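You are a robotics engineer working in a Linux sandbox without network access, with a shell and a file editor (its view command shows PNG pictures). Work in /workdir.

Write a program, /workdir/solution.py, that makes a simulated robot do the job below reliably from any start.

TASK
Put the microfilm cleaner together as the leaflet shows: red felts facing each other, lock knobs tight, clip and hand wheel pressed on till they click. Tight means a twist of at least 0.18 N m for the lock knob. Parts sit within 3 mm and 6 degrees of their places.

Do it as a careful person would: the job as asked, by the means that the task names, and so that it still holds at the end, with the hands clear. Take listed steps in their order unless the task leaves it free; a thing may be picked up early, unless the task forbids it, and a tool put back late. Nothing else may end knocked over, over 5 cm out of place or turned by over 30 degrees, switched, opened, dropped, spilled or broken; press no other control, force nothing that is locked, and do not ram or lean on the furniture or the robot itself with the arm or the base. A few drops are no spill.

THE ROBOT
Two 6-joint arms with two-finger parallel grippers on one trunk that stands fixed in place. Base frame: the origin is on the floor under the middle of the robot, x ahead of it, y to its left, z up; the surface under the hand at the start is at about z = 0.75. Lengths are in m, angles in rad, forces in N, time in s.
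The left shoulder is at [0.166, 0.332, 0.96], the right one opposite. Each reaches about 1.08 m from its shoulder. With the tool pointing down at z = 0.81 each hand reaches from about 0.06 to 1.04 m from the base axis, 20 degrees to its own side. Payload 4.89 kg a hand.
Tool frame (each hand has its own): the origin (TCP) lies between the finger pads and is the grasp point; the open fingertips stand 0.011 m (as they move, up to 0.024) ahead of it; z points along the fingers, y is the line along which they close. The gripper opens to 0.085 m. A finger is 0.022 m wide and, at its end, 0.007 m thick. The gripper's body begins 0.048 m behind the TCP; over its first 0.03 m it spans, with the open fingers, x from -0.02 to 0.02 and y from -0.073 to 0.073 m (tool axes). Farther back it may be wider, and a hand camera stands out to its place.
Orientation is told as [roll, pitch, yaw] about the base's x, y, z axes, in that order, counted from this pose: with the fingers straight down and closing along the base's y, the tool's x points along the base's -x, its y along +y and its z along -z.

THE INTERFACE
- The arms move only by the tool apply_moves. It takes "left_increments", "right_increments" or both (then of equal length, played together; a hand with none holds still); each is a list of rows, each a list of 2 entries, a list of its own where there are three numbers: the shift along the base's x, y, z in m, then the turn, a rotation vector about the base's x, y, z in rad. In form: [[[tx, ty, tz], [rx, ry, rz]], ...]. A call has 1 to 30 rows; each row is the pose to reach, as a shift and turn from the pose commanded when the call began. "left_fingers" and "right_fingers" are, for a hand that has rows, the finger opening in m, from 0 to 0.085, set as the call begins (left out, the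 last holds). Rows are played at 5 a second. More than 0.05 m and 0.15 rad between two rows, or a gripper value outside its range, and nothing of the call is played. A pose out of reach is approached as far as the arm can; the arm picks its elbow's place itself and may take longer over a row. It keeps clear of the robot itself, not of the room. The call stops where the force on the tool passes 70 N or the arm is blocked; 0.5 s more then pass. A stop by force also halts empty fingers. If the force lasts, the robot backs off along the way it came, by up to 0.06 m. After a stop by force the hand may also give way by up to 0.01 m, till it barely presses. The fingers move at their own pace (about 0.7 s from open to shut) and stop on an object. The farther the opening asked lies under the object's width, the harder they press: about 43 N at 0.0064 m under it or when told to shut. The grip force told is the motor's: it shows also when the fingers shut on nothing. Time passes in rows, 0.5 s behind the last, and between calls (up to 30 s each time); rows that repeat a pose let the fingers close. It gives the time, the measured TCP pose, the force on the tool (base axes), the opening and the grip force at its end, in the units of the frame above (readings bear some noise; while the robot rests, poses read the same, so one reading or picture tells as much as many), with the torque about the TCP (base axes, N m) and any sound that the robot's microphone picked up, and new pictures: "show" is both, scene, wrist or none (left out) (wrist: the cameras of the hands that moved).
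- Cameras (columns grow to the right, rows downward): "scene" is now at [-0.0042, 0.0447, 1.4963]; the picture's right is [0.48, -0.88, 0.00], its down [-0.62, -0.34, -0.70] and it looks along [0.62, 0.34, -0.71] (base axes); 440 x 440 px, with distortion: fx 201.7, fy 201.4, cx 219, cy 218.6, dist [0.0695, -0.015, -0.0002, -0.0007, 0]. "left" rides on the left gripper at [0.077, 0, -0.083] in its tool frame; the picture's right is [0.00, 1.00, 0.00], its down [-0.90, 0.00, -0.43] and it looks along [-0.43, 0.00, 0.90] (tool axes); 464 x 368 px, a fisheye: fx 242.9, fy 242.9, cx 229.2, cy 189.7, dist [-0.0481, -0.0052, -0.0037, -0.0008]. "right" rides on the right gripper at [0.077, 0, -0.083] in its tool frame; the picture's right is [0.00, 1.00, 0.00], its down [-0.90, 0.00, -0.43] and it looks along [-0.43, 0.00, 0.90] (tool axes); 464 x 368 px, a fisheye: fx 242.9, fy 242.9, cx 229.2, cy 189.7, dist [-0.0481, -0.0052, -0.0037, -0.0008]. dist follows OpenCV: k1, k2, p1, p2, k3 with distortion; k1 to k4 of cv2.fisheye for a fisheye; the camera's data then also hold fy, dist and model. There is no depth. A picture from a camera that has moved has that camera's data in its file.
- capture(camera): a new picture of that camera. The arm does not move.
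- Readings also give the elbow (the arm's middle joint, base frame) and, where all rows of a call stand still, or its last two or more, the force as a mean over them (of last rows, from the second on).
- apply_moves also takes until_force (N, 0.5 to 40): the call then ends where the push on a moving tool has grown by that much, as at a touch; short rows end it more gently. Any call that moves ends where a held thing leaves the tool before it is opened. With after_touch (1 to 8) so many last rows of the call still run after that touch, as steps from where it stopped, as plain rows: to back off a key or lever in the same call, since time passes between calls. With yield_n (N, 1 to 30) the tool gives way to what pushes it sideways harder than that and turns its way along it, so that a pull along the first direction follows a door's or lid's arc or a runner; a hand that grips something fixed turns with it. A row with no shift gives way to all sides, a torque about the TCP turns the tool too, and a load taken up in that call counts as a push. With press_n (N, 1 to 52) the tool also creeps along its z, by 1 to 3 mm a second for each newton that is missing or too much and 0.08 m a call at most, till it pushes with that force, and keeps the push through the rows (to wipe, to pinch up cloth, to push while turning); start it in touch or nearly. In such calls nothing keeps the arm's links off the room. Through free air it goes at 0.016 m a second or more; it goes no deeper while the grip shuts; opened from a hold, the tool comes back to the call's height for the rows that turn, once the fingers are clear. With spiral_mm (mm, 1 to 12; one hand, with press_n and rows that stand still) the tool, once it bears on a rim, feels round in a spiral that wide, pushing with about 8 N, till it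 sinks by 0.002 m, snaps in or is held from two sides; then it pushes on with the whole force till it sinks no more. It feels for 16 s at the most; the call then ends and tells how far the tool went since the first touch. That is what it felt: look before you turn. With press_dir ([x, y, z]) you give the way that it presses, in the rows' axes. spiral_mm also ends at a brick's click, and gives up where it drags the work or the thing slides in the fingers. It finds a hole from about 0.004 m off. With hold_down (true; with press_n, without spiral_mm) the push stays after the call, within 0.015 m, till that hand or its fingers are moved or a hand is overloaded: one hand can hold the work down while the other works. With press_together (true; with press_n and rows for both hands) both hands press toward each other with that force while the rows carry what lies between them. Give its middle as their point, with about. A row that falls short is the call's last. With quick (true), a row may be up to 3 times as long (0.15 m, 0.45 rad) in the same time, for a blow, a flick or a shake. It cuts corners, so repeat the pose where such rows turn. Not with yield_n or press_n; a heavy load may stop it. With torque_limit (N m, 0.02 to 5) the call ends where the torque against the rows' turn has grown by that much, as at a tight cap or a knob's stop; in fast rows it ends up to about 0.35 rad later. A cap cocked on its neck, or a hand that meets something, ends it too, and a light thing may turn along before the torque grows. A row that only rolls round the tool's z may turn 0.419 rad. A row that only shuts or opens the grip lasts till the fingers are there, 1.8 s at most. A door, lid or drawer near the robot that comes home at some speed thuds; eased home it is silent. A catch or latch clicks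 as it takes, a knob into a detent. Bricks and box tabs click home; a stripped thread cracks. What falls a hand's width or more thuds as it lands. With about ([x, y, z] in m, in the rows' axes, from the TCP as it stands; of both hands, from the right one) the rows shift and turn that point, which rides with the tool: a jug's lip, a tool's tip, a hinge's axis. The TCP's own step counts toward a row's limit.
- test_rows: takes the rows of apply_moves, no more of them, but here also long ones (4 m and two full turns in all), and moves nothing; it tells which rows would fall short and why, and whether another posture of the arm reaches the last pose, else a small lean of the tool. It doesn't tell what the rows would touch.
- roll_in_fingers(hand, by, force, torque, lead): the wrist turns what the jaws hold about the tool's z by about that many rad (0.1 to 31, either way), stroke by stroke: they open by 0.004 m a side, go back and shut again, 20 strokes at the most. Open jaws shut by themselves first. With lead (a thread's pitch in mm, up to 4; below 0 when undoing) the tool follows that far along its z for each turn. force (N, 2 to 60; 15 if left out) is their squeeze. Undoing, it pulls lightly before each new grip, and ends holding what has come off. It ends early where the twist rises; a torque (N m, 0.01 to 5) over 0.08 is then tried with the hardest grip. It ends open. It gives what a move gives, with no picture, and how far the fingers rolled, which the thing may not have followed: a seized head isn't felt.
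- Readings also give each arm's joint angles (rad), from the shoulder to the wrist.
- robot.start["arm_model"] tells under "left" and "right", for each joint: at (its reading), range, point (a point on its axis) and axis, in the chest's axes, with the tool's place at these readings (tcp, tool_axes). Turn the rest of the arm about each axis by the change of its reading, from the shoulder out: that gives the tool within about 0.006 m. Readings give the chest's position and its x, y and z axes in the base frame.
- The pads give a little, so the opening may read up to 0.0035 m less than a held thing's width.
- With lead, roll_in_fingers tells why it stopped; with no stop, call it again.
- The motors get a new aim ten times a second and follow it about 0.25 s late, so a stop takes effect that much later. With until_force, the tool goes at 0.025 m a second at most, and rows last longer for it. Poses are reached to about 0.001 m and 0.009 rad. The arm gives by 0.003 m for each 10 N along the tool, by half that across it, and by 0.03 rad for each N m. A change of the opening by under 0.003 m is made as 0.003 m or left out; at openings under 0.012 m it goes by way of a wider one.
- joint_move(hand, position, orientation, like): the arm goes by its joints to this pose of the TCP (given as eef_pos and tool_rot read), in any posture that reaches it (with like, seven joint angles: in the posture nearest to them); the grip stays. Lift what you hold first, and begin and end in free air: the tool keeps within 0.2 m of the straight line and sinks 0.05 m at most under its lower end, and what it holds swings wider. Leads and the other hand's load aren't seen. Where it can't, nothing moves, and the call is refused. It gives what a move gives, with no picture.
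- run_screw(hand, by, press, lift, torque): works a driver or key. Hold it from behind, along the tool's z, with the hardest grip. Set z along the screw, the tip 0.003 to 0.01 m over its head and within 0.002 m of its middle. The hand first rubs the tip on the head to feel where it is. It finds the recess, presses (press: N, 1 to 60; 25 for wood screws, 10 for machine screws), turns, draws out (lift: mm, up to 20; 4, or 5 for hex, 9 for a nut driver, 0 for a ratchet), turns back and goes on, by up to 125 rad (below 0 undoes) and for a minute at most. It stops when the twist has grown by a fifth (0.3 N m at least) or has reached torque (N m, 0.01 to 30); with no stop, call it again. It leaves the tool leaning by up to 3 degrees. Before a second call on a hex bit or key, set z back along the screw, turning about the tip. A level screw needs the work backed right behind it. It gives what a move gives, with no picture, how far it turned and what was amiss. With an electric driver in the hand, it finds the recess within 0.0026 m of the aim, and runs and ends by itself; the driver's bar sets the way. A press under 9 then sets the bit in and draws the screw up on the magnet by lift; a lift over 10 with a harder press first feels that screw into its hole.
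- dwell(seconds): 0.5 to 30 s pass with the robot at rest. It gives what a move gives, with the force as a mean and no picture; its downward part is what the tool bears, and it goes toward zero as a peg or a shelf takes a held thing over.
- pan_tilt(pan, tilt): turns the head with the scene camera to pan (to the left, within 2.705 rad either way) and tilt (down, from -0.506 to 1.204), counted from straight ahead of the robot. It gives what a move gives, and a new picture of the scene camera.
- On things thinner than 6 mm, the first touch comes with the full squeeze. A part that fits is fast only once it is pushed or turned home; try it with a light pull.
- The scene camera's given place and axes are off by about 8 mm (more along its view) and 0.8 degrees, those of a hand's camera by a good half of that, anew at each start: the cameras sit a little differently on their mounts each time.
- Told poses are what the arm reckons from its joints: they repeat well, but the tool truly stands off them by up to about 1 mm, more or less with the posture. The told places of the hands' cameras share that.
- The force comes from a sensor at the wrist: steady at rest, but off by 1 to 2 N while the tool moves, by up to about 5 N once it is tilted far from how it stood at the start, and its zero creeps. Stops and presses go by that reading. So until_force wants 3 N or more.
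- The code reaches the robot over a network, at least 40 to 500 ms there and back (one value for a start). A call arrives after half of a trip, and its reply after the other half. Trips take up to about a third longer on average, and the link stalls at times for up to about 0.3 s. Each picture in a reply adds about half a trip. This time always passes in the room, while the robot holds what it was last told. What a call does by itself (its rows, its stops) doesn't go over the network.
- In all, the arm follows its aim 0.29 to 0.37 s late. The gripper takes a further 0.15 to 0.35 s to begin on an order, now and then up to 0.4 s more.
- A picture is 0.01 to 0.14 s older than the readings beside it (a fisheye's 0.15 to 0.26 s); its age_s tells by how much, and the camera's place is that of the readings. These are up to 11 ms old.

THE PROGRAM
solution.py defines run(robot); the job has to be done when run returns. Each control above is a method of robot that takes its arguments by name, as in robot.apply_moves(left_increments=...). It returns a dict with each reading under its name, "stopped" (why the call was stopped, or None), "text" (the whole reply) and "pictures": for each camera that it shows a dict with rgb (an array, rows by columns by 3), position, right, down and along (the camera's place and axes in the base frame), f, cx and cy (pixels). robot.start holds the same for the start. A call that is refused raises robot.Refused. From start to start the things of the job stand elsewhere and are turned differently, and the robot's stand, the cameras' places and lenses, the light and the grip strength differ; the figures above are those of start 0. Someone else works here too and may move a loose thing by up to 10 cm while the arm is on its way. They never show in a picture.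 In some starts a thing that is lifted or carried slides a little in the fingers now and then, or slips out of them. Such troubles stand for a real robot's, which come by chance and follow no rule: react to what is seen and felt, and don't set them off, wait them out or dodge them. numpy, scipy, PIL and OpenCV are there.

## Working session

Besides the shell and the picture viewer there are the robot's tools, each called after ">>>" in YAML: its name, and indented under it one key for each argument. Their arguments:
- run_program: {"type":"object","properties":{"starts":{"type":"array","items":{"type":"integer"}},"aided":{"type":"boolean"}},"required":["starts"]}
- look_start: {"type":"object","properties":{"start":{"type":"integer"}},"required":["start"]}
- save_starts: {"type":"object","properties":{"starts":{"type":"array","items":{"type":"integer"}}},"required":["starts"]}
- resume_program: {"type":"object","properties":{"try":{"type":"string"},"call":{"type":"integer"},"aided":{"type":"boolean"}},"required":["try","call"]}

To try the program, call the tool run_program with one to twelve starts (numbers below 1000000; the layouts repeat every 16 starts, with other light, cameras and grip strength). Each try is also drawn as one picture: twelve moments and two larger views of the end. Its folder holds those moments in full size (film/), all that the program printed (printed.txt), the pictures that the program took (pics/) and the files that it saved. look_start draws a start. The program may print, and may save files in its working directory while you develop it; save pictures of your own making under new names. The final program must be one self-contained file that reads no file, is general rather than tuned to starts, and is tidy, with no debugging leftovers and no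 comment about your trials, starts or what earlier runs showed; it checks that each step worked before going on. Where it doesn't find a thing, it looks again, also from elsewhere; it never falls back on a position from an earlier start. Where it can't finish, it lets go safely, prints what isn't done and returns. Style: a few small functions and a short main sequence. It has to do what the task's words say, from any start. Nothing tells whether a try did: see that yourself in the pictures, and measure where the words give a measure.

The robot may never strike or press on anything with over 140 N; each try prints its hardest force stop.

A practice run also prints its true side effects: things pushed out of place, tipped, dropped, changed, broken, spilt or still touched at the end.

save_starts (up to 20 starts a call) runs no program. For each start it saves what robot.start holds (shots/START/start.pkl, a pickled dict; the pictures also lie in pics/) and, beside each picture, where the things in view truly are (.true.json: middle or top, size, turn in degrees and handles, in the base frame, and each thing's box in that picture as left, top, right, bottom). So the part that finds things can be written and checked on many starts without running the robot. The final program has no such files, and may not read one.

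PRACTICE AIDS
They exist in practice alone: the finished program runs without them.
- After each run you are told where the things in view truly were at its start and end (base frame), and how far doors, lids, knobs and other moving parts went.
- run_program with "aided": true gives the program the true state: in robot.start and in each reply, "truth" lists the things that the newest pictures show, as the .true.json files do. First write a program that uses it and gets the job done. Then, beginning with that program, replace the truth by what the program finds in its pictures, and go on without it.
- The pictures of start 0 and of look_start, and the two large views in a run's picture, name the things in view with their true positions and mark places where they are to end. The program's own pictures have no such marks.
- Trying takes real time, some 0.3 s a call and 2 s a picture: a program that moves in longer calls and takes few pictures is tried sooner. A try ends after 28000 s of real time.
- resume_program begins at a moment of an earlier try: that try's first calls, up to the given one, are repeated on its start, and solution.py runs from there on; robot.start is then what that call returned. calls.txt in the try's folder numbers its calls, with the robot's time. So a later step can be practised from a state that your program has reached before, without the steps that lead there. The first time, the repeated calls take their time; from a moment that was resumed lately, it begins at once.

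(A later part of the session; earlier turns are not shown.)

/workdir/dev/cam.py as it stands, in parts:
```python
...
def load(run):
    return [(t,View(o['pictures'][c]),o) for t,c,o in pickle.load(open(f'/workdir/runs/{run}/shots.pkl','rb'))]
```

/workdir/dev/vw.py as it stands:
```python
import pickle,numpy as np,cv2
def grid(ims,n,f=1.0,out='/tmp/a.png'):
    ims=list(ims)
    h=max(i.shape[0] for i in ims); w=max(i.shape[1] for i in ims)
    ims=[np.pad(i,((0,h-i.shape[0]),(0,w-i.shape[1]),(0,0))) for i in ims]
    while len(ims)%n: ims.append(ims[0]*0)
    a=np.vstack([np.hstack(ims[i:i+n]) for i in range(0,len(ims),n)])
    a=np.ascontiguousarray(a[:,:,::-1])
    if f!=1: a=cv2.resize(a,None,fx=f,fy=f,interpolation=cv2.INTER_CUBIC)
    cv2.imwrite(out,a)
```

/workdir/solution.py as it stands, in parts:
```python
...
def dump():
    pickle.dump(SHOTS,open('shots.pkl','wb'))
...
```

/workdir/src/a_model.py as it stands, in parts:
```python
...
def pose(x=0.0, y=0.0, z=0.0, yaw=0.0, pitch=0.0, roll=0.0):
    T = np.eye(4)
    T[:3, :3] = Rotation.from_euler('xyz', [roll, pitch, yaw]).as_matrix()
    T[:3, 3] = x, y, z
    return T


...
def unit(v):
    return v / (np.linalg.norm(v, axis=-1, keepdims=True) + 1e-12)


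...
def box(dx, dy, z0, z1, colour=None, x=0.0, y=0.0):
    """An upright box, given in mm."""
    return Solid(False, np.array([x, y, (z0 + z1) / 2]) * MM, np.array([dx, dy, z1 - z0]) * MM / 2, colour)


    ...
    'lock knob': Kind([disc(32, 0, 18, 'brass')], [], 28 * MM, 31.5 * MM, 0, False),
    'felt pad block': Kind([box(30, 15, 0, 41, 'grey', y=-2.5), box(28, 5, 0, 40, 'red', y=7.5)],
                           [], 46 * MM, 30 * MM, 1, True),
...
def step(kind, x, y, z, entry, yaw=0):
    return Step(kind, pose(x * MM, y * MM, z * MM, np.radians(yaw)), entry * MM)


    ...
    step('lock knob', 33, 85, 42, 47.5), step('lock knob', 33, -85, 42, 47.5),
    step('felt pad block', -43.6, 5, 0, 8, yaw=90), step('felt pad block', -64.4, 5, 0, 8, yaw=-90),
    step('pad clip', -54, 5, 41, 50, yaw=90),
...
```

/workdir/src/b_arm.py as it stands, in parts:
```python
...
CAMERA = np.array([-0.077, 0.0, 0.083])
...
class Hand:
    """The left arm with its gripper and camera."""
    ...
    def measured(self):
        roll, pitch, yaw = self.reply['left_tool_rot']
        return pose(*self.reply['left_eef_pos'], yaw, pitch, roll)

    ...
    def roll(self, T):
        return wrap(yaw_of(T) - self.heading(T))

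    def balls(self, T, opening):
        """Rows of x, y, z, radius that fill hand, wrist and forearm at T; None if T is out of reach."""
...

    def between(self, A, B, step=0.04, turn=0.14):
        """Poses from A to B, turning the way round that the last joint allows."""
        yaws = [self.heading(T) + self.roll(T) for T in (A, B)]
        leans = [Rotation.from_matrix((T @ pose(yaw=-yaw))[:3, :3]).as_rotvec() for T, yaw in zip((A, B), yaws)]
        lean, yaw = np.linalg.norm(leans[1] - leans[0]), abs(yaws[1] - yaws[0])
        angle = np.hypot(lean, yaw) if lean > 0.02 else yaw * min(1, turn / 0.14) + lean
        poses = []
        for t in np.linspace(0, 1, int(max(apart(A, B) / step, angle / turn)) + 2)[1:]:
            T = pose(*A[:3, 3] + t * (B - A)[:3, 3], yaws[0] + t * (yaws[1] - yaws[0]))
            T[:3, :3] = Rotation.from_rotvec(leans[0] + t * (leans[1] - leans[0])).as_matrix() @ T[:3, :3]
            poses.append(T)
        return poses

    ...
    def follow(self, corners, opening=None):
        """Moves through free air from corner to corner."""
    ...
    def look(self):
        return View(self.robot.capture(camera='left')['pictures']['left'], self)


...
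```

```bash
cd /workdir; python3 - <<'E'
import re
s=open('src/b_arm.py').read()
s=s.replace("""        lean, yaw = np.linalg.norm(leans[1] - leans[0]), abs(yaws[1] - yaws[0])
        angle = np.hypot(lean, yaw) if lean > 0.02 else yaw * min(1, turn / 0.14) + lean
""","""        angle = np.hypot(np.linalg.norm(leans[1] - leans[0]), yaws[1] - yaws[0])
""").replace("turn=0.14","turn=0.135")
s=s.replace("return View(self.robot.capture(camera='left')['pictures']['left'], self)","return View(self.robot.capture(camera='left')['pictures']['left'], self.mount, self.reply['left_opening'])")
open('src/b_arm.py','w').write(s)
s=open('src/a_model.py').read()
s=s.replace("[box(30, 15, 0, 41, 'grey', y=-2.5), box(28, 5, 0, 40, 'red', y=7.5)]","[box(15, 30, 0, 41, 'grey', x=-2.5), box(5, 28, 0, 40, 'red', x=7.5)]")
s=s.replace("step('felt pad block', -43.6, 5, 0, 8, yaw=90), step('felt pad block', -64.4, 5, 0, 8, yaw=-90)","step('felt pad block', -43.6, 5, 0, 8, yaw=180), step('felt pad block', -64.4, 5, 0, 8)")
open('src/a_model.py','w').write(s)
E
cat > src/c_view.py <<'E'


# ---------------------------------------------------------------- pictures

class View:
    """A picture of the hand's fisheye camera; mount corrects the camera's told place and axes."""

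    def __init__(self, picture, mount, opening):
        self.rgb = picture['rgb'].astype(np.float32)
        self.focal = np.array([picture['f'], picture['fy']])
        self.centre = np.array([picture['cx'], picture['cy']])
        self.bend = np.r_[np.asarray(picture['dist'])[::-1], 1]
        u, _, v = np.linalg.svd(np.array([picture['right'], picture['down'], picture['along']]).T)
        self.told = np.array(picture['position']), u @ v
        self.opening = opening
        self.remount(mount)

    def remount(self, mount):
        place, axes = self.told
        self.place, self.axes = place + axes @ mount[:3], axes @ Rotation.from_rotvec(mount[3:]).as_matrix()
        return self

    def project(self, points):
        q = (points - self.place) @ self.axes
        angle = np.arctan2(np.hypot(q[..., 0], q[..., 1]), q[..., 2]).clip(0, 1.3)[..., None]
        return unit(q[..., :2]) * angle * np.polyval(self.bend, angle ** 2) * self.focal + self.centre

    def rays(self, pixels):
        m = (pixels - self.centre) / self.focal
        angle = bent = np.linalg.norm(m, axis=-1, keepdims=True).clip(0, 1.1)
        for _ in range(8):
            angle = bent / np.polyval(self.bend, angle ** 2)
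        return np.concatenate([unit(m) * np.sin(angle), np.cos(angle)], -1) @ self.axes.T

    def on_level(self, pixels, z):
        d = self.rays(pixels)
        return self.place + d * ((z - self.place[2]) / np.minimum(d[..., 2:], -0.01))


def sample(image, pixels):
    """The image's values at these pixels; zero outside it."""
    flat = pixels.reshape(-1, 2).astype(np.float32)
    grid = np.resize(flat, (len(flat) // 1024 + 1, 1024, 2))
    values = cv2.remap(image, grid, None, cv2.INTER_LINEAR)
    return values.reshape(-1, *image.shape[2:])[:len(flat)].reshape(*pixels.shape[:-1], *image.shape[2:])


def level_grid(xs, ys, z=0.0):
    return np.stack([*np.meshgrid(xs, ys, indexing='ij'), np.full((len(xs), len(ys)), z)], -1)
E
cat > dev/rec.py <<'E'


# ---------------------------------------------------------------- DEV recorder
import pickle as _pickle, time as _time, traceback as _tb
REC = []
TAG = ['']
class Recorder:
    def __init__(s, robot):
        s._r = robot; s.start = robot.start; s.Refused = robot.Refused; s.last = robot.start; s.truth = robot.start.get('truth', [])
    def __getattr__(s, name):
        f = getattr(s._r, name)
        def call(**kw):
            o = f(**kw)
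            if name == 'capture':
                s.truth = o.get('truth', [])
                REC.append(dict(tag=TAG[0], pic=o['pictures'][kw['camera']], cam=kw['camera'], truth=s.truth,
                                state={k: v for k, v in s.last.items() if k.startswith('left') or k == 'clock'}))
            elif name != 'test_rows':
                s.last = o
                if o.get('heard'): print('   [heard]', o['clock'], o['heard'])
            return o
        return call
_run = run
def run(robot):
    r = Recorder(robot); t0 = _time.process_time()
    try:
        _run(r)
    except Exception:
        print(_tb.format_exc())
    print('END clock', r.last['clock'], 'cpu', round(_time.process_time() - t0, 1))
    _pickle.dump(dict(rec=REC, start={k: v for k, v in robot.start.items() if k != 'text'}, extra=globals().get('EXTRA')), open('rec.pkl', 'wb'))
E
cat > dev/s1.py <<'E'

def park(robot):
    shift = np.array([0.3, -0.5, 1.05]) - robot.start['right_eef_pos']
    n = int(np.linalg.norm(shift) / 0.04) + 1
    robot.apply_moves(right_increments=[[list(shift * k / n), [0, 0, 0]] for k in range(1, n + 1)])

def camera_at(x, y, z, yaw=0.0, lean=0.0):
    return pose(x, y, z, yaw, -lean) @ pose(*-CAMERA)

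def run(robot):
    hand = Hand(robot); park(robot)
    d = [t for t in robot.start['truth'] if t['name'] == 'cleaner deck']
    c = d[0]['centre'] if d else [0.66, 0.4]
    if not d:
        hand.follow([pose(0.55, 0.4, 1.05)]); hand.look(); c = [t for t in robot.truth if t['name'] == 'cleaner deck'][0]['centre']
    D = pose(c[0] + 0.004, c[1] - 0.006, 0.78)
    TAG[0] = 'over'
    hand.follow([D @ camera_at(-0.06, 0, 0.34)]); hand.look()
    TAG[0] = 'cal'
    for x, y, z, yaw in [(-0.05, 0.0, 0.2, 0), (-0.02, -0.05, 0.25, 1.5), (-0.02, 0.0, 0.2, 0.7), (-0.02, 0.05, 0.25, -1.5), (-0.02, 0.03, 0.19, -1.5), (-0.06, 0.0, 0.28, -0.6)]:
        hand.follow([D @ camera_at(x, y, z, yaw)]); hand.look()
    TAG[0] = 'survey'
    for x, y, lean in [(-0.05, 0.38, 0.4), (-0.18, 0.38, 0), (-0.2, 0, 0), (-0.18, -0.38, 0), (-0.05, -0.38, 0.4)]:
        T = D @ camera_at(x, y, 0.33, 0, lean)
        hand.follow([T]); hand.look()
        print(hand.balls(T, 0.085) is not None, round(hand.roll(T), 3), hand.reply['left_joint angles'], np.round((hand.measured() - T)[:3, 3] * 1e3, 1))
E
cat src/a_model.py src/b_arm.py src/c_view.py dev/s1.py dev/rec.py > solution.py; python3 -c "import solution"
```

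```text
(no output)
```

>>> run_program:
  starts: [16,17,18,19,20,21,22,23,24,25,26,27]
  aided: true

```text
start 16: the program ran to its end; ended at 40 s after 25 calls; force stops 0; side effects: none; picture: runs/010_start16/film.png
truly, at the start (base frame, m): film platter middle [0.908, 0.858, 0.769], turned 105.0 degrees; film platter middle [0.75, 0.143, 0.769], turned -54.0 degrees; film roll middle [0.491, 0.044, 0.767], turned 169.0 degrees; empty core middle [0.66, 0.8, 0.767], turned -84.0 degrees; guide roller middle [0.633, 0.858, 0.77], turned -70.0 degrees; dust roller middle [0.574, 0.742, 0.769], turned -138.0 degrees; felt pad block middle [0.661, 0.04, 0.77], turned 31.0 degrees; felt pad block middle [0.573, 0.225, 0.77], turned 165.0 degrees; lock knob middle [0.919, 0.723, 0.759], turned -88.0 degrees; lock knob middle [0.432, 0.191, 0.759], turned -23.0 degrees; pad clip middle [0.749, 0.744, 0.756], turned -78.0 degrees; hand wheel middle [0.926, 0.13, 0.77], turned -61.0 degrees; cleaner deck middle [0.66, 0.45, 0.79], turned -90.0 degrees
truly, at the end (base frame, m): film platter middle [0.908, 0.858, 0.769], turned 105.0 degrees; film platter middle [0.75, 0.143, 0.769], turned -54.0 degrees; film roll middle [0.491, 0.044, 0.767], turned 169.0 degrees; felt pad block middle [0.661, 0.04, 0.77], turned 31.0 degrees; felt pad block middle [0.573, 0.225, 0.77], turned 165.0 degrees; lock knob middle [0.432, 0.191, 0.759], turned -23.0 degrees; pad clip middle [0.749, 0.744, 0.756], turned -78.0 degrees; hand wheel middle [0.926, 0.13, 0.77], turned -61.0 degrees
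truly, parts that move: lamp three post turns from -25 (shut) to 25 (open) degrees: 0 at the start, 0 to 0 on the way, 0 at the end
True -0.817 [-0.817, 0.489, 0.0, 1.279, 2.049, 1.281, -0.778] [ 0.3 -0.4 -0. ]
True -0.888 [-0.888, 0.356, 0.0, 1.447, 1.799, 1.571, -0.894] [-0.3 -0.5 -0.4]
True -0.332 [-0.332, -0.028, 0.0, 1.899, 1.869, 1.571, -0.335] [-0.3 -0.1 -0.2]
True 0.398 [0.398, 0.29, 0.0, 1.536, 1.822, 1.571, 0.394] [ 0.  -0.3 -0.8]
True 0.361 [0.361, 0.436, 0.0, 1.379, 2.19, 1.71, 0.337] [-0.1  0.5  0.1]
END clock 39.9 cpu 0.1

start 17: the program ran to its end; ended at 36 s after 25 calls; force stops 0; side effects: none; picture: runs/010_start17/film.png
truly, at the start (base frame, m): film platter middle [0.413, 0.614, 0.769], turned 2.0 degrees; film platter middle [0.612, -0.071, 0.769], turned -86.0 degrees; film roll middle [0.766, -0.063, 0.767], turned -51.0 degrees; empty core middle [0.644, 0.568, 0.767], turned 101.0 degrees; guide roller middle [0.854, 0.641, 0.77], turned -143.0 degrees; dust roller middle [0.763, 0.755, 0.769], turned 7.0 degrees; felt pad block middle [0.435, 0.097, 0.77], turned -23.0 degrees; felt pad block middle [0.718, 0.027, 0.77], turned -7.0 degrees; lock knob middle [0.631, 0.693, 0.759], turned -117.0 degrees; lock knob middle [0.578, -0.182, 0.759], turned -143.0 degrees; pad clip middle [0.751, 0.605, 0.756], turned 41.0 degrees; hand wheel middle [0.637, 0.084, 0.77], turned -160.0 degrees; cleaner deck middle [0.61, 0.3, 0.79], turned -90.0 degrees; leaflet middle [0.816, 0.293, 0.883], turned -89.0 degrees
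truly, at the end (base frame, m): film platter middle [0.612, -0.071, 0.769], turned -86.0 degrees; film roll middle [0.766, -0.063, 0.767], turned -51.0 degrees; empty core middle [0.644, 0.568, 0.767], turned 101.0 degrees; felt pad block middle [0.435, 0.097, 0.77], turned -23.0 degrees; felt pad block middle [0.718, 0.027, 0.77], turned -7.0 degrees; lock knob middle [0.578, -0.182, 0.759], turned -143.0 degrees; pad clip middle [0.751, 0.605, 0.756], turned 41.0 degrees; hand wheel middle [0.637, 0.084, 0.77], turned -160.0 degrees
truly, parts that move: lamp three post turns from -25 (shut) to 25 (open) degrees: 0 at the start, 0 to 0 on the way, 0 at the end
True -0.696 [-0.696, 0.209, 0.0, 1.672, 2.194, 1.318, -0.656] [0.2 0.8 0.3]
True -0.775 [-0.773, 0.061, 0.0, 1.808, 1.869, 1.571, -0.775] [ 0.5 -0.1  0.1]
True -0.019 [-0.017, -0.108, 0.0, 1.974, 1.864, 1.571, -0.019] [ 0.1 -0.1 -0.3]
True 0.644 [0.644, 0.438, 0.0, 1.328, 1.765, 1.571, 0.644] [-0.7 -0.5  0.1]
True 0.591 [0.588, 0.564, 0.0, 1.175, 2.075, 1.785, 0.552] [ 0.7  0.8 -0. ]
END clock 35.8 cpu 0.1

start 18: the program ran to its end; ended at 35 s after 25 calls; force stops 0; side effects: none; picture: runs/010_start18/film.png
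truly, at the start (base frame, m): film platter middle [0.635, 0.695, 0.769], turned -97.0 degrees; film platter middle [0.788, -0.007, 0.769], turned 1.0 degrees; film roll middle [0.666, -0.015, 0.767], turned 18.0 degrees; empty core middle [0.478, 0.822, 0.767], turned -37.0 degrees; guide roller middle [0.661, 0.828, 0.77], turned -112.0 degrees; dust roller middle [0.893, 0.731, 0.769], turned 58.0 degrees; felt pad block middle [0.509, -0.004, 0.77], turned -22.0 degrees; felt pad block middle [0.656, 0.168, 0.77], turned 173.0 degrees; lock knob middle [0.465, 0.603, 0.759], turned 72.0 degrees; lock knob middle [0.588, 0.179, 0.759], turned 143.0 degrees; pad clip middle [0.52, 0.715, 0.756], turned -46.0 degrees; hand wheel middle [0.659, 0.076, 0.77], turned -157.0 degrees; cleaner deck middle [0.61, 0.4, 0.79], turned -90.0 degrees; leaflet middle [0.829, 0.4, 0.883], turned -90.0 degrees
truly, at the end (base frame, m): film platter middle [0.635, 0.695, 0.769], turned -97.0 degrees; film platter middle [0.788, -0.007, 0.769], turned 1.0 degrees; film roll middle [0.666, -0.015, 0.767], turned 18.0 degrees; felt pad block middle [0.509, -0.004, 0.77], turned -22.0 degrees; felt pad block middle [0.656, 0.168, 0.77], turned 173.0 degrees; lock knob middle [0.588, 0.179, 0.759], turned 143.0 degrees; hand wheel middle [0.659, 0.076, 0.77], turned -157.0 degrees
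truly, parts that move: lamp three post turns from -25 (shut) to 25 (open) degrees: 0 at the start, 0 to 0 on the way, 0 at the end
True -0.821 [-0.822, 0.323, 0.0, 1.517, 2.121, 1.281, -0.782] [-0.1  0.4 -0.3]
True -0.901 [-0.901, 0.192, 0.0, 1.66, 1.852, 1.571, -0.904] [ 0.5 -0.1 -0.4]
True -0.255 [-0.255, -0.154, 0.0, 2.012, 1.857, 1.573, -0.258] [-0.2  0.2 -0.4]
True 0.51 [0.511, 0.271, 0.0, 1.559, 1.829, 1.573, 0.51] [-0.2 -0.8  0.2]
True 0.463 [0.463, 0.407, 0.0, 1.419, 2.185, 1.744, 0.429] [0.3 0.1 0.1]
END clock 34.9 cpu 0.1

start 19: the program ran to its end; ended at 41 s after 25 calls; force stops 0; side effects: none; picture: runs/010_start19/film.png
truly, at the start (base frame, m): film platter middle [0.677, 0.724, 0.769], turned -120.0 degrees; film platter middle [0.683, 0.098, 0.769], turned -63.0 degrees; film roll middle [0.447, 0.3, 0.767], turned 128.0 degrees; empty core middle [0.433, 0.54, 0.767], turned -177.0 degrees; guide roller middle [0.47, 0.786, 0.77], turned -153.0 degrees; dust roller middle [0.663, 0.86, 0.769], turned -171.0 degrees; felt pad block middle [0.886, 0.131, 0.77], turned 104.0 degrees; felt pad block middle [0.685, -0.048, 0.77], turned -4.0 degrees; lock knob middle [0.875, 0.665, 0.759], turned -164.0 degrees; lock knob middle [0.825, -0.011, 0.759], turned -142.0 degrees; pad clip middle [0.76, 0.906, 0.756], turned -139.0 degrees; hand wheel middle [0.571, 0.021, 0.77], turned -10.0 degrees; cleaner deck middle [0.61, 0.4, 0.79], turned -90.0 degrees
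truly, at the end (base frame, m): film platter middle [0.677, 0.724, 0.769], turned -120.0 degrees; film platter middle [0.683, 0.098, 0.769], turned -63.0 degrees; film roll middle [0.447, 0.3, 0.767], turned 128.0 degrees; felt pad block middle [0.886, 0.131, 0.77], turned 104.0 degrees; felt pad block middle [0.685, -0.048, 0.77], turned -4.0 degrees; lock knob middle [0.825, -0.011, 0.759], turned -142.0 degrees; hand wheel middle [0.571, 0.021, 0.77], turned -10.0 degrees
truly, parts that move: lamp three post turns from -25 (shut) to 25 (open) degrees: 0 at the start, 0 to 0 on the way, 0 at the end
True -0.821 [-0.82, 0.323, 0.0, 1.517, 2.117, 1.283, -0.778] [-0.3  0.2  0.1]
True -0.902 [-0.902, 0.19, 0.0, 1.658, 1.848, 1.569, -0.902] [-0.3 -0.1  0.3]
True -0.256 [-0.255, -0.155, 0.0, 2.012, 1.857, 1.571, -0.255] [-0.3 -0.1 -0.2]
True 0.51 [0.51, 0.269, 0.0, 1.564, 1.831, 1.569, 0.51] [-0.4  0.5 -0.6]
True 0.463 [0.463, 0.403, 0.0, 1.422, 2.189, 1.747, 0.431] [-0.3  0.3  0.4]
END clock 40.1 cpu 0.1

start 20: the program ran to its end; ended at 43 s after 25 calls; force stops 0; side effects: none; picture: runs/010_start20/film.png
truly, at the start (base frame, m): film platter middle [0.592, 0.628, 0.769], turned -176.0 degrees; film platter middle [0.442, 0.117, 0.769], turned -91.0 degrees; film roll middle [0.699, 0.119, 0.767], turned -149.0 degrees; empty core middle [0.697, 0.777, 0.767], turned -62.0 degrees; guide roller middle [0.867, 0.615, 0.77], turned -87.0 degrees; dust roller middle [0.714, 0.625, 0.769], turned -110.0 degrees; felt pad block middle [0.648, -0.038, 0.77], turned 105.0 degrees; felt pad block middle [0.603, -0.102, 0.77], turned 162.0 degrees; lock knob middle [0.848, 0.696, 0.759], turned 75.0 degrees; lock knob middle [0.807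, -0.157, 0.759], turned -144.0 degrees; pad clip middle [0.515, 0.755, 0.756], turned -105.0 degrees; hand wheel middle [0.842, -0.023, 0.77], turned 159.0 degrees; cleaner deck middle [0.66, 0.35, 0.79], turned -90.0 degrees
truly, at the end (base frame, m): film platter middle [0.592, 0.628, 0.769], turned -176.0 degrees; film platter middle [0.442, 0.117, 0.769], turned -91.0 degrees; film roll middle [0.699, 0.119, 0.767], turned -149.0 degrees; dust roller middle [0.714, 0.625, 0.769], turned -110.0 degrees; felt pad block middle [0.648, -0.038, 0.77], turned 105.0 degrees; felt pad block middle [0.603, -0.102, 0.77], turned 162.0 degrees; lock knob middle [0.848, 0.696, 0.759], turned 75.0 degrees; lock knob middle [0.807, -0.157, 0.759], turned -144.0 degrees; hand wheel middle [0.842, -0.023, 0.77], turned 159.0 degrees
truly, parts that move: lamp three post turns from -25 (shut) to 25 (open) degrees: 0 at the start, 0 to 0 on the way, 0 at the end
True -0.706 [-0.707, 0.365, 0.0, 1.468, 2.147, 1.312, -0.661] [0.3 0.4 0.1]
True -0.776 [-0.775, 0.222, 0.0, 1.621, 1.841, 1.573, -0.771] [ 0.7 -0.1  0.5]
True -0.122 [-0.12, -0.014, 0.0, 1.885, 1.869, 1.573, -0.119] [-0.1 -0.3 -0.1]
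True 0.54 [0.539, 0.44, 0.0, 1.325, 1.761, 1.571, 0.543] [ 0.2 -0.5  0.1]
True 0.495 [0.494, 0.578, 0.0, 1.157, 2.089, 1.756, 0.463] [0.4 0.3 0.3]
END clock 42.1 cpu 0.1

start 21: the program ran to its end; ended at 36 s after 25 calls; force stops 0; side effects: none; picture: runs/010_start21/film.png
truly, at the start (base frame, m): film platter middle [0.797, 0.687, 0.769], turned -82.0 degrees; film platter middle [0.706, 0.149, 0.769], turned -62.0 degrees; film roll middle [0.604, -0.009, 0.767], turned -56.0 degrees; empty core middle [0.918, 0.694, 0.767], turned -29.0 degrees; guide roller middle [0.882, 0.78, 0.77], turned 110.0 degrees; dust roller middle [0.615, 0.64, 0.769], turned 58.0 degrees; felt pad block middle [0.756, 0.024, 0.77], turned -17.0 degrees; felt pad block middle [0.869, 0.035, 0.77], turned 85.0 degrees; lock knob middle [0.777, 0.877, 0.759], turned -149.0 degrees; lock knob middle [0.467, 0.21, 0.759], turned -160.0 degrees; pad clip middle [0.68, 0.789, 0.756], turned -21.0 degrees; hand wheel middle [0.831, -0.033, 0.77], turned 111.0 degrees; cleaner deck middle [0.66, 0.4, 0.79], turned -90.0 degrees; leaflet middle [0.879, 0.4, 0.883], turned -90.0 degrees
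truly, at the end (base frame, m): film platter middle [0.797, 0.687, 0.769], turned -82.0 degrees; film platter middle [0.706, 0.149, 0.769], turned -62.0 degrees; film roll middle [0.604, -0.009, 0.767], turned -56.0 degrees; guide roller middle [0.882, 0.78, 0.77], turned 110.0 degrees; felt pad block middle [0.756, 0.024, 0.77], turned -17.0 degrees; felt pad block middle [0.869, 0.035, 0.77], turned 85.0 degrees; lock knob middle [0.467, 0.21, 0.759], turned -160.0 degrees; hand wheel middle [0.831, -0.033, 0.77], turned 111.0 degrees
truly, parts that move: lamp three post turns from -25 (shut) to 25 (open) degrees: 0 at the start, 0 to 0 on the way, 0 at the end
True -0.765 [-0.764, 0.422, 0.0, 1.381, 2.098, 1.3, -0.723] [-0.8  0.1 -0.1]
True -0.836 [-0.836, 0.283, 0.0, 1.543, 1.827, 1.571, -0.834] [-0.6 -0.1 -0. ]
True -0.228 [-0.227, -0.028, 0.0, 1.901, 1.873, 1.573, -0.227] [-0.3 -0.1 -0.7]
True 0.472 [0.473, 0.36, 0.0, 1.44, 1.799, 1.571, 0.473] [-0.1 -0.6 -0.1]
True 0.43 [0.429, 0.499, 0.0, 1.285, 2.154, 1.733, 0.401] [-0.3  0.2 -0.2]
END clock 35.5 cpu 0.1

start 22: the program ran to its end; ended at 36 s after 25 calls; force stops 0; side effects: none; picture: runs/010_start22/film.png
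truly, at the start (base frame, m): film platter middle [0.486, 0.727, 0.769], turned 115.0 degrees; film platter middle [0.692, -0.017, 0.769], turned -95.0 degrees; film roll middle [0.473, 0.071, 0.767], turned 150.0 degrees; empty core middle [0.864, 0.593, 0.767], turned -129.0 degrees; guide roller middle [0.691, 0.536, 0.77], turned 158.0 degrees; dust roller middle [0.703, 0.784, 0.769], turned 67.0 degrees; felt pad block middle [0.807, -0.035, 0.77], turned -6.0 degrees; felt pad block middle [0.442, -0.103, 0.77], turned -178.0 degrees; lock knob middle [0.63, 0.549, 0.759], turned 37.0 degrees; lock knob middle [0.78, -0.157, 0.759], turned -106.0 degrees; pad clip middle [0.699, 0.633, 0.756], turned -136.0 degrees; hand wheel middle [0.535, -0.019, 0.77], turned 114.0 degrees; cleaner deck middle [0.61, 0.3, 0.79], turned -90.0 degrees; leaflet middle [0.829, 0.3, 0.883], turned -90.0 degrees
truly, at the end (base frame, m): film platter middle [0.692, -0.017, 0.769], turned -95.0 degrees; film roll middle [0.473, 0.071, 0.767], turned 150.0 degrees; guide roller middle [0.691, 0.536, 0.77], turned 158.0 degrees; felt pad block middle [0.807, -0.035, 0.77], turned -6.0 degrees; felt pad block middle [0.442, -0.103, 0.77], turned -178.0 degrees; lock knob middle [0.63, 0.549, 0.759], turned 37.0 degrees; lock knob middle [0.78, -0.157, 0.759], turned -106.0 degrees; pad clip middle [0.699, 0.633, 0.756], turned -136.0 degrees; hand wheel middle [0.535, -0.019, 0.77], turned 114.0 degrees
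truly, parts that move: lamp three post turns from -25 (shut) to 25 (open) degrees: 0 at the start, 0 to 0 on the way, 0 at the end
True -0.696 [-0.698, 0.209, 0.0, 1.674, 2.197, 1.318, -0.658] [-0.5  0.8 -0.4]
True -0.775 [-0.773, 0.063, 0.0, 1.808, 1.868, 1.573, -0.775] [ 0.3  0.  -0.6]
True -0.019 [-0.017, -0.108, 0.0, 1.972, 1.861, 1.573, -0.019] [-0.2  0.2 -0.4]
True 0.644 [0.644, 0.438, 0.0, 1.328, 1.763, 1.571, 0.642] [-0.4  0.3 -0.3]
True 0.591 [0.59, 0.564, 0.0, 1.175, 2.073, 1.785, 0.553] [ 0.1  0.6 -0.4]
END clock 35.8 cpu 0.1

start 23: the program ran to its end; ended at 38 s after 25 calls; force stops 0; side effects: none; picture: runs/010_start23/film.png
truly, at the start (base frame, m): film platter middle [0.855, 0.694, 0.769], turned -21.0 degrees; film platter middle [0.62, 0.011, 0.769], turned 60.0 degrees; film roll middle [0.421, -0.074, 0.767], turned 25.0 degrees; empty core middle [0.865, 0.555, 0.767], turned 2.0 degrees; guide roller middle [0.72, 0.722, 0.77], turned 38.0 degrees; dust roller middle [0.673, 0.63, 0.769], turned -43.0 degrees; felt pad block middle [0.682, -0.194, 0.77], turned 112.0 degrees; felt pad block middle [0.512, -0.06, 0.77], turned -63.0 degrees; lock knob middle [0.458, 0.551, 0.759], turned 134.0 degrees; lock knob middle [0.847, -0.087, 0.759], turned 161.0 degrees; pad clip middle [0.377, 0.497, 0.756], turned 78.0 degrees; hand wheel middle [0.769, -0.043, 0.77], turned -129.0 degrees; cleaner deck middle [0.61, 0.3, 0.79], turned -90.0 degrees; leaflet middle [0.819, 0.282, 0.883], turned -90.0 degrees
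truly, at the end (base frame, m): film platter middle [0.855, 0.694, 0.769], turned -21.0 degrees; film platter middle [0.62, 0.011, 0.769], turned 60.0 degrees; film roll middle [0.421, -0.074, 0.767], turned 25.0 degrees; dust roller middle [0.673, 0.63, 0.769], turned -43.0 degrees; felt pad block middle [0.682, -0.194, 0.77], turned 112.0 degrees; felt pad block middle [0.512, -0.06, 0.77], turned -63.0 degrees; lock knob middle [0.847, -0.087, 0.759], turned 161.0 degrees; hand wheel middle [0.769, -0.043, 0.77], turned -129.0 degrees
truly, parts that move: lamp three post turns from -25 (shut) to 25 (open) degrees: 0 at the start, 0 to 0 on the way, 0 at the end
True -0.696 [-0.696, 0.209, 0.0, 1.674, 2.197, 1.319, -0.66] [-0.1  0.1  0.1]
True -0.774 [-0.775, 0.058, 0.0, 1.813, 1.874, 1.569, -0.778] [0.2 0.1 0.1]
True -0.018 [-0.016, -0.112, 0.0, 1.976, 1.868, 1.574, -0.019] [-0.4 -0.3  0.4]
True 0.644 [0.646, 0.436, 0.0, 1.328, 1.766, 1.574, 0.642] [-0.4 -0.3  0.5]
True 0.592 [0.592, 0.564, 0.0, 1.175, 2.073, 1.791, 0.55] [-0.3  0.4  0.2]
END clock 37.4 cpu 0.1

start 24: the program ran to its end; ended at 36 s after 25 calls; force stops 0; side effects: none; picture: runs/010_start24/film.png
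truly, at the start (base frame, m): film platter middle [0.691, 0.583, 0.769], turned -85.0 degrees; film platter middle [0.748, 0.034, 0.769], turned -80.0 degrees; film roll middle [0.509, 0.032, 0.767], turned -1.0 degrees; empty core middle [0.899, 0.793, 0.767], turned -111.0 degrees; guide roller middle [0.922, 0.607, 0.77], turned -100.0 degrees; dust roller middle [0.555, 0.761, 0.769], turned 6.0 degrees; felt pad block middle [0.509, 0.229, 0.77], turned -79.0 degrees; felt pad block middle [0.658, 0.091, 0.77], turned 127.0 degrees; lock knob middle [0.686, 0.791, 0.759], turned 94.0 degrees; lock knob middle [0.857, 0.074, 0.759], turned 152.0 degrees; pad clip middle [0.766, 0.73, 0.756], turned -175.0 degrees; hand wheel middle [0.852, -0.099, 0.77], turned 127.0 degrees; cleaner deck middle [0.66, 0.35, 0.79], turned -90.0 degrees
truly, at the end (base frame, m): film platter middle [0.691, 0.583, 0.769], turned -85.0 degrees; film platter middle [0.748, 0.034, 0.769], turned -80.0 degrees; film roll middle [0.509, 0.032, 0.767], turned -1.0 degrees; empty core middle [0.899, 0.793, 0.767], turned -111.0 degrees; felt pad block middle [0.509, 0.229, 0.77], turned -79.0 degrees; felt pad block middle [0.658, 0.091, 0.77], turned 127.0 degrees; lock knob middle [0.857, 0.074, 0.759], turned 152.0 degrees; pad clip middle [0.766, 0.73, 0.756], turned -175.0 degrees; hand wheel middle [0.852, -0.099, 0.77], turned 127.0 degrees
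truly, parts that move: lamp three post turns from -25 (shut) to 25 (open) degrees: 0 at the start, 0 to 0 on the way, 0 at the end
True -0.706 [-0.707, 0.367, 0.0, 1.464, 2.138, 1.314, -0.67] [0.2 0.2 0.1]
True -0.776 [-0.777, 0.218, 0.0, 1.625, 1.847, 1.569, -0.778] [ 0.  -0.1  0.2]
True -0.122 [-0.122, -0.017, 0.0, 1.888, 1.873, 1.571, -0.124] [-0.6  0.2  0.4]
True 0.539 [0.539, 0.436, 0.0, 1.332, 1.768, 1.573, 0.538] [ 0.  -0.1 -0. ]
True 0.495 [0.496, 0.576, 0.0, 1.164, 2.098, 1.758, 0.459] [ 0.1  0.1 -0.1]
END clock 35.4 cpu 0.1

start 25: the program ran to its end; ended at 39 s after 25 calls; force stops 0; side effects: none; picture: runs/010_start25/film.png
truly, at the start (base frame, m): film platter middle [0.502, 0.652, 0.769], turned -119.0 degrees; film platter middle [0.784, -0.058, 0.769], turned -155.0 degrees; film roll middle [0.487, 0.151, 0.767], turned -82.0 degrees; empty core middle [0.45, 0.85, 0.767], turned 83.0 degrees; guide roller middle [0.695, 0.65, 0.77], turned -52.0 degrees; dust roller middle [0.647, 0.794, 0.769], turned 161.0 degrees; felt pad block middle [0.625, 0.073, 0.77], turned 152.0 degrees; felt pad block middle [0.73, 0.055, 0.77], turned 82.0 degrees; lock knob middle [0.526, 0.778, 0.759], turned -15.0 degrees; lock knob middle [0.677, 0.17, 0.759], turned 95.0 degrees; pad clip middle [0.749, 0.857, 0.756], turned -87.0 degrees; hand wheel middle [0.492, 0.069, 0.77], turned -98.0 degrees; cleaner deck middle [0.61, 0.4, 0.79], turned -90.0 degrees; leaflet middle [0.822, 0.38, 0.883], turned -92.0 degrees
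truly, at the end (base frame, m): film platter middle [0.784, -0.058, 0.769], turned -155.0 degrees; film roll middle [0.487, 0.151, 0.767], turned -82.0 degrees; guide roller middle [0.695, 0.65, 0.77], turned -52.0 degrees; felt pad block middle [0.625, 0.073, 0.77], turned 152.0 degrees; felt pad block middle [0.73, 0.055, 0.77], turned 82.0 degrees; lock knob middle [0.677, 0.17, 0.759], turned 95.0 degrees; pad clip middle [0.749, 0.857, 0.756], turned -87.0 degrees; hand wheel middle [0.492, 0.069, 0.77], turned -98.0 degrees
truly, parts that move: lamp three post turns from -25 (shut) to 25 (open) degrees: 0 at the start, 0 to 0 on the way, 0 at the end
True -0.82 [-0.822, 0.323, 0.0, 1.518, 2.122, 1.278, -0.78] [0.3 0.3 0.3]
True -0.901 [-0.902, 0.188, 0.0, 1.662, 1.854, 1.566, -0.902] [ 0.4 -0.8  0.1]
True -0.255 [-0.253, -0.152, 0.0, 2.011, 1.855, 1.571, -0.253] [ 0.6 -0.6 -0.1]
True 0.51 [0.51, 0.271, 0.0, 1.557, 1.826, 1.569, 0.511] [ 0.1 -0.6  0.4]
True 0.463 [0.463, 0.405, 0.0, 1.421, 2.187, 1.744, 0.431] [-0.   0.1 -0. ]
END clock 38.9 cpu 0.1

start 26: the program ran to its end; ended at 47 s after 25 calls; force stops 0; side effects: none; picture: runs/010_start26/film.png
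truly, at the start (base frame, m): film platter middle [0.699, 0.678, 0.769], turned -90.0 degrees; film platter middle [0.665, 0.075, 0.769], turned -102.0 degrees; film roll middle [0.544, -0.069, 0.767], turned 133.0 degrees; empty core middle [0.544, 0.795, 0.767], turned 69.0 degrees; guide roller middle [0.661, 0.801, 0.77], turned 178.0 degrees; dust roller middle [0.428, 0.656, 0.769], turned 175.0 degrees; felt pad block middle [0.621, -0.016, 0.77], turned 104.0 degrees; felt pad block middle [0.76, 0.105, 0.77], turned -148.0 degrees; lock knob middle [0.792, 0.745, 0.759], turned 52.0 degrees; lock knob middle [0.83, 0.064, 0.759], turned -73.0 degrees; pad clip middle [0.575, 0.921, 0.756], turned 13.0 degrees; hand wheel middle [0.42, 0.261, 0.77], turned 45.0 degrees; cleaner deck middle [0.61, 0.4, 0.79], turned -90.0 degrees
truly, at the end (base frame, m): film platter middle [0.699, 0.678, 0.769], turned -90.0 degrees; film platter middle [0.665, 0.075, 0.769], turned -102.0 degrees; film roll middle [0.544, -0.069, 0.767], turned 133.0 degrees; felt pad block middle [0.621, -0.016, 0.77], turned 104.0 degrees; felt pad block middle [0.76, 0.105, 0.77], turned -148.0 degrees; lock knob middle [0.792, 0.745, 0.759], turned 52.0 degrees; lock knob middle [0.83, 0.064, 0.759], turned -73.0 degrees; hand wheel middle [0.42, 0.261, 0.77], turned 45.0 degrees
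truly, parts that move: lamp three post turns from -25 (shut) to 25 (open) degrees: 0 at the start, 0 to 0 on the way, 0 at the end
True -0.82 [-0.82, 0.325, 0.0, 1.515, 2.117, 1.281, -0.778] [ 0.5 -0.1 -0. ]
True -0.901 [-0.902, 0.19, 0.0, 1.66, 1.852, 1.567, -0.902] [ 0.3 -0.1 -0. ]
True -0.255 [-0.255, -0.157, 0.0, 2.014, 1.861, 1.571, -0.255] [-0.2 -0.5 -0. ]
True 0.51 [0.511, 0.269, 0.0, 1.564, 1.834, 1.573, 0.511] [ 0.  -0.5  0.1]
True 0.463 [0.463, 0.405, 0.0, 1.422, 2.189, 1.745, 0.431] [0.1 0.4 0.3]
END clock 46.1 cpu 0.1

start 27: the program ran to its end; ended at 35 s after 25 calls; force stops 0; side effects: none; picture: runs/010_start27/film.png
truly, at the start (base frame, m): film platter middle [0.695, 0.672, 0.769], turned -110.0 degrees; film platter middle [0.629, 0.084, 0.769], turned -74.0 degrees; film roll middle [0.486, 0.044, 0.767], turned -14.0 degrees; empty core middle [0.462, 0.68, 0.767], turned -106.0 degrees; guide roller middle [0.564, 0.629, 0.77], turned 10.0 degrees; dust roller middle [0.602, 0.875, 0.769], turned -102.0 degrees; felt pad block middle [0.497, 0.198, 0.77], turned -130.0 degrees; felt pad block middle [0.826, 0.048, 0.77], turned -43.0 degrees; lock knob middle [0.871, 0.718, 0.759], turned -157.0 degrees; lock knob middle [0.747, -0.017, 0.759], turned -65.0 degrees; pad clip middle [0.678, 0.846, 0.756], turned 94.0 degrees; hand wheel middle [0.753, 0.059, 0.77], turned 109.0 degrees; cleaner deck middle [0.61, 0.4, 0.79], turned -90.0 degrees
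truly, at the end (base frame, m): film platter middle [0.695, 0.672, 0.769], turned -110.0 degrees; film platter middle [0.629, 0.084, 0.769], turned -74.0 degrees; film roll middle [0.486, 0.044, 0.767], turned -14.0 degrees; felt pad block middle [0.497, 0.198, 0.77], turned -130.0 degrees; felt pad block middle [0.826, 0.048, 0.77], turned -43.0 degrees; lock knob middle [0.747, -0.017, 0.759], turned -65.0 degrees; hand wheel middle [0.753, 0.059, 0.77], turned 109.0 degrees
truly, parts that move: lamp three post turns from -25 (shut) to 25 (open) degrees: 0 at the start, 0 to 0 on the way, 0 at the end
True -0.821 [-0.82, 0.323, 0.0, 1.513, 2.114, 1.283, -0.778] [ 0.4 -0.3  0.2]
True -0.901 [-0.902, 0.19, 0.0, 1.662, 1.852, 1.567, -0.904] [-0.2  0.  -0.3]
True -0.256 [-0.255, -0.155, 0.0, 2.014, 1.861, 1.569, -0.255] [ 0.1 -0.4 -0.2]
True 0.51 [0.511, 0.269, 0.0, 1.562, 1.833, 1.573, 0.511] [-0.2 -1.  -0. ]
True 0.463 [0.463, 0.407, 0.0, 1.419, 2.183, 1.744, 0.429] [ 0.3 -0.3  0.6]
END clock 35.0 cpu 0.1
```

```bash
cd /workdir; cat > dev/d.py <<'E'
import sys,pickle,glob,time,os
sys.path.insert(0,'/workdir/dev')
import numpy as np, cv2
from vw import grid
np.set_printoptions(precision=2,suppress=True,linewidth=170)
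def src(*names):
    g={}
    fs=sorted(glob.glob('/workdir/src/*.py'))
    exec(compile(''.join(open(f).read() for f in fs),'sol','exec'),g); return g
globals().update({k:v for k,v in src().items() if not k.startswith('__')})
def rec(run): return pickle.load(open(f'/workdir/runs/{run}/rec.pkl','rb'))
def runs(prefix): return sorted([os.path.basename(os.path.dirname(f)) for f in glob.glob(f'/workdir/runs/{prefix}*/rec.pkl')],key=lambda s:(s[:3],int(s.split('start')[1].split('_')[0])))
def view(r,mount=np.zeros(6)): return View(r['pic'],mount,r['state']['left_opening'])
def u8(a): return np.clip(a,0,255).astype(np.uint8)
E
python3 - <<'E'
import sys; sys.path.insert(0,'dev')
from d import *
grid([r['pic']['rgb'] for r in rec('010_start16')['rec']],4,1.0)
E
```

```text
(no output)
```

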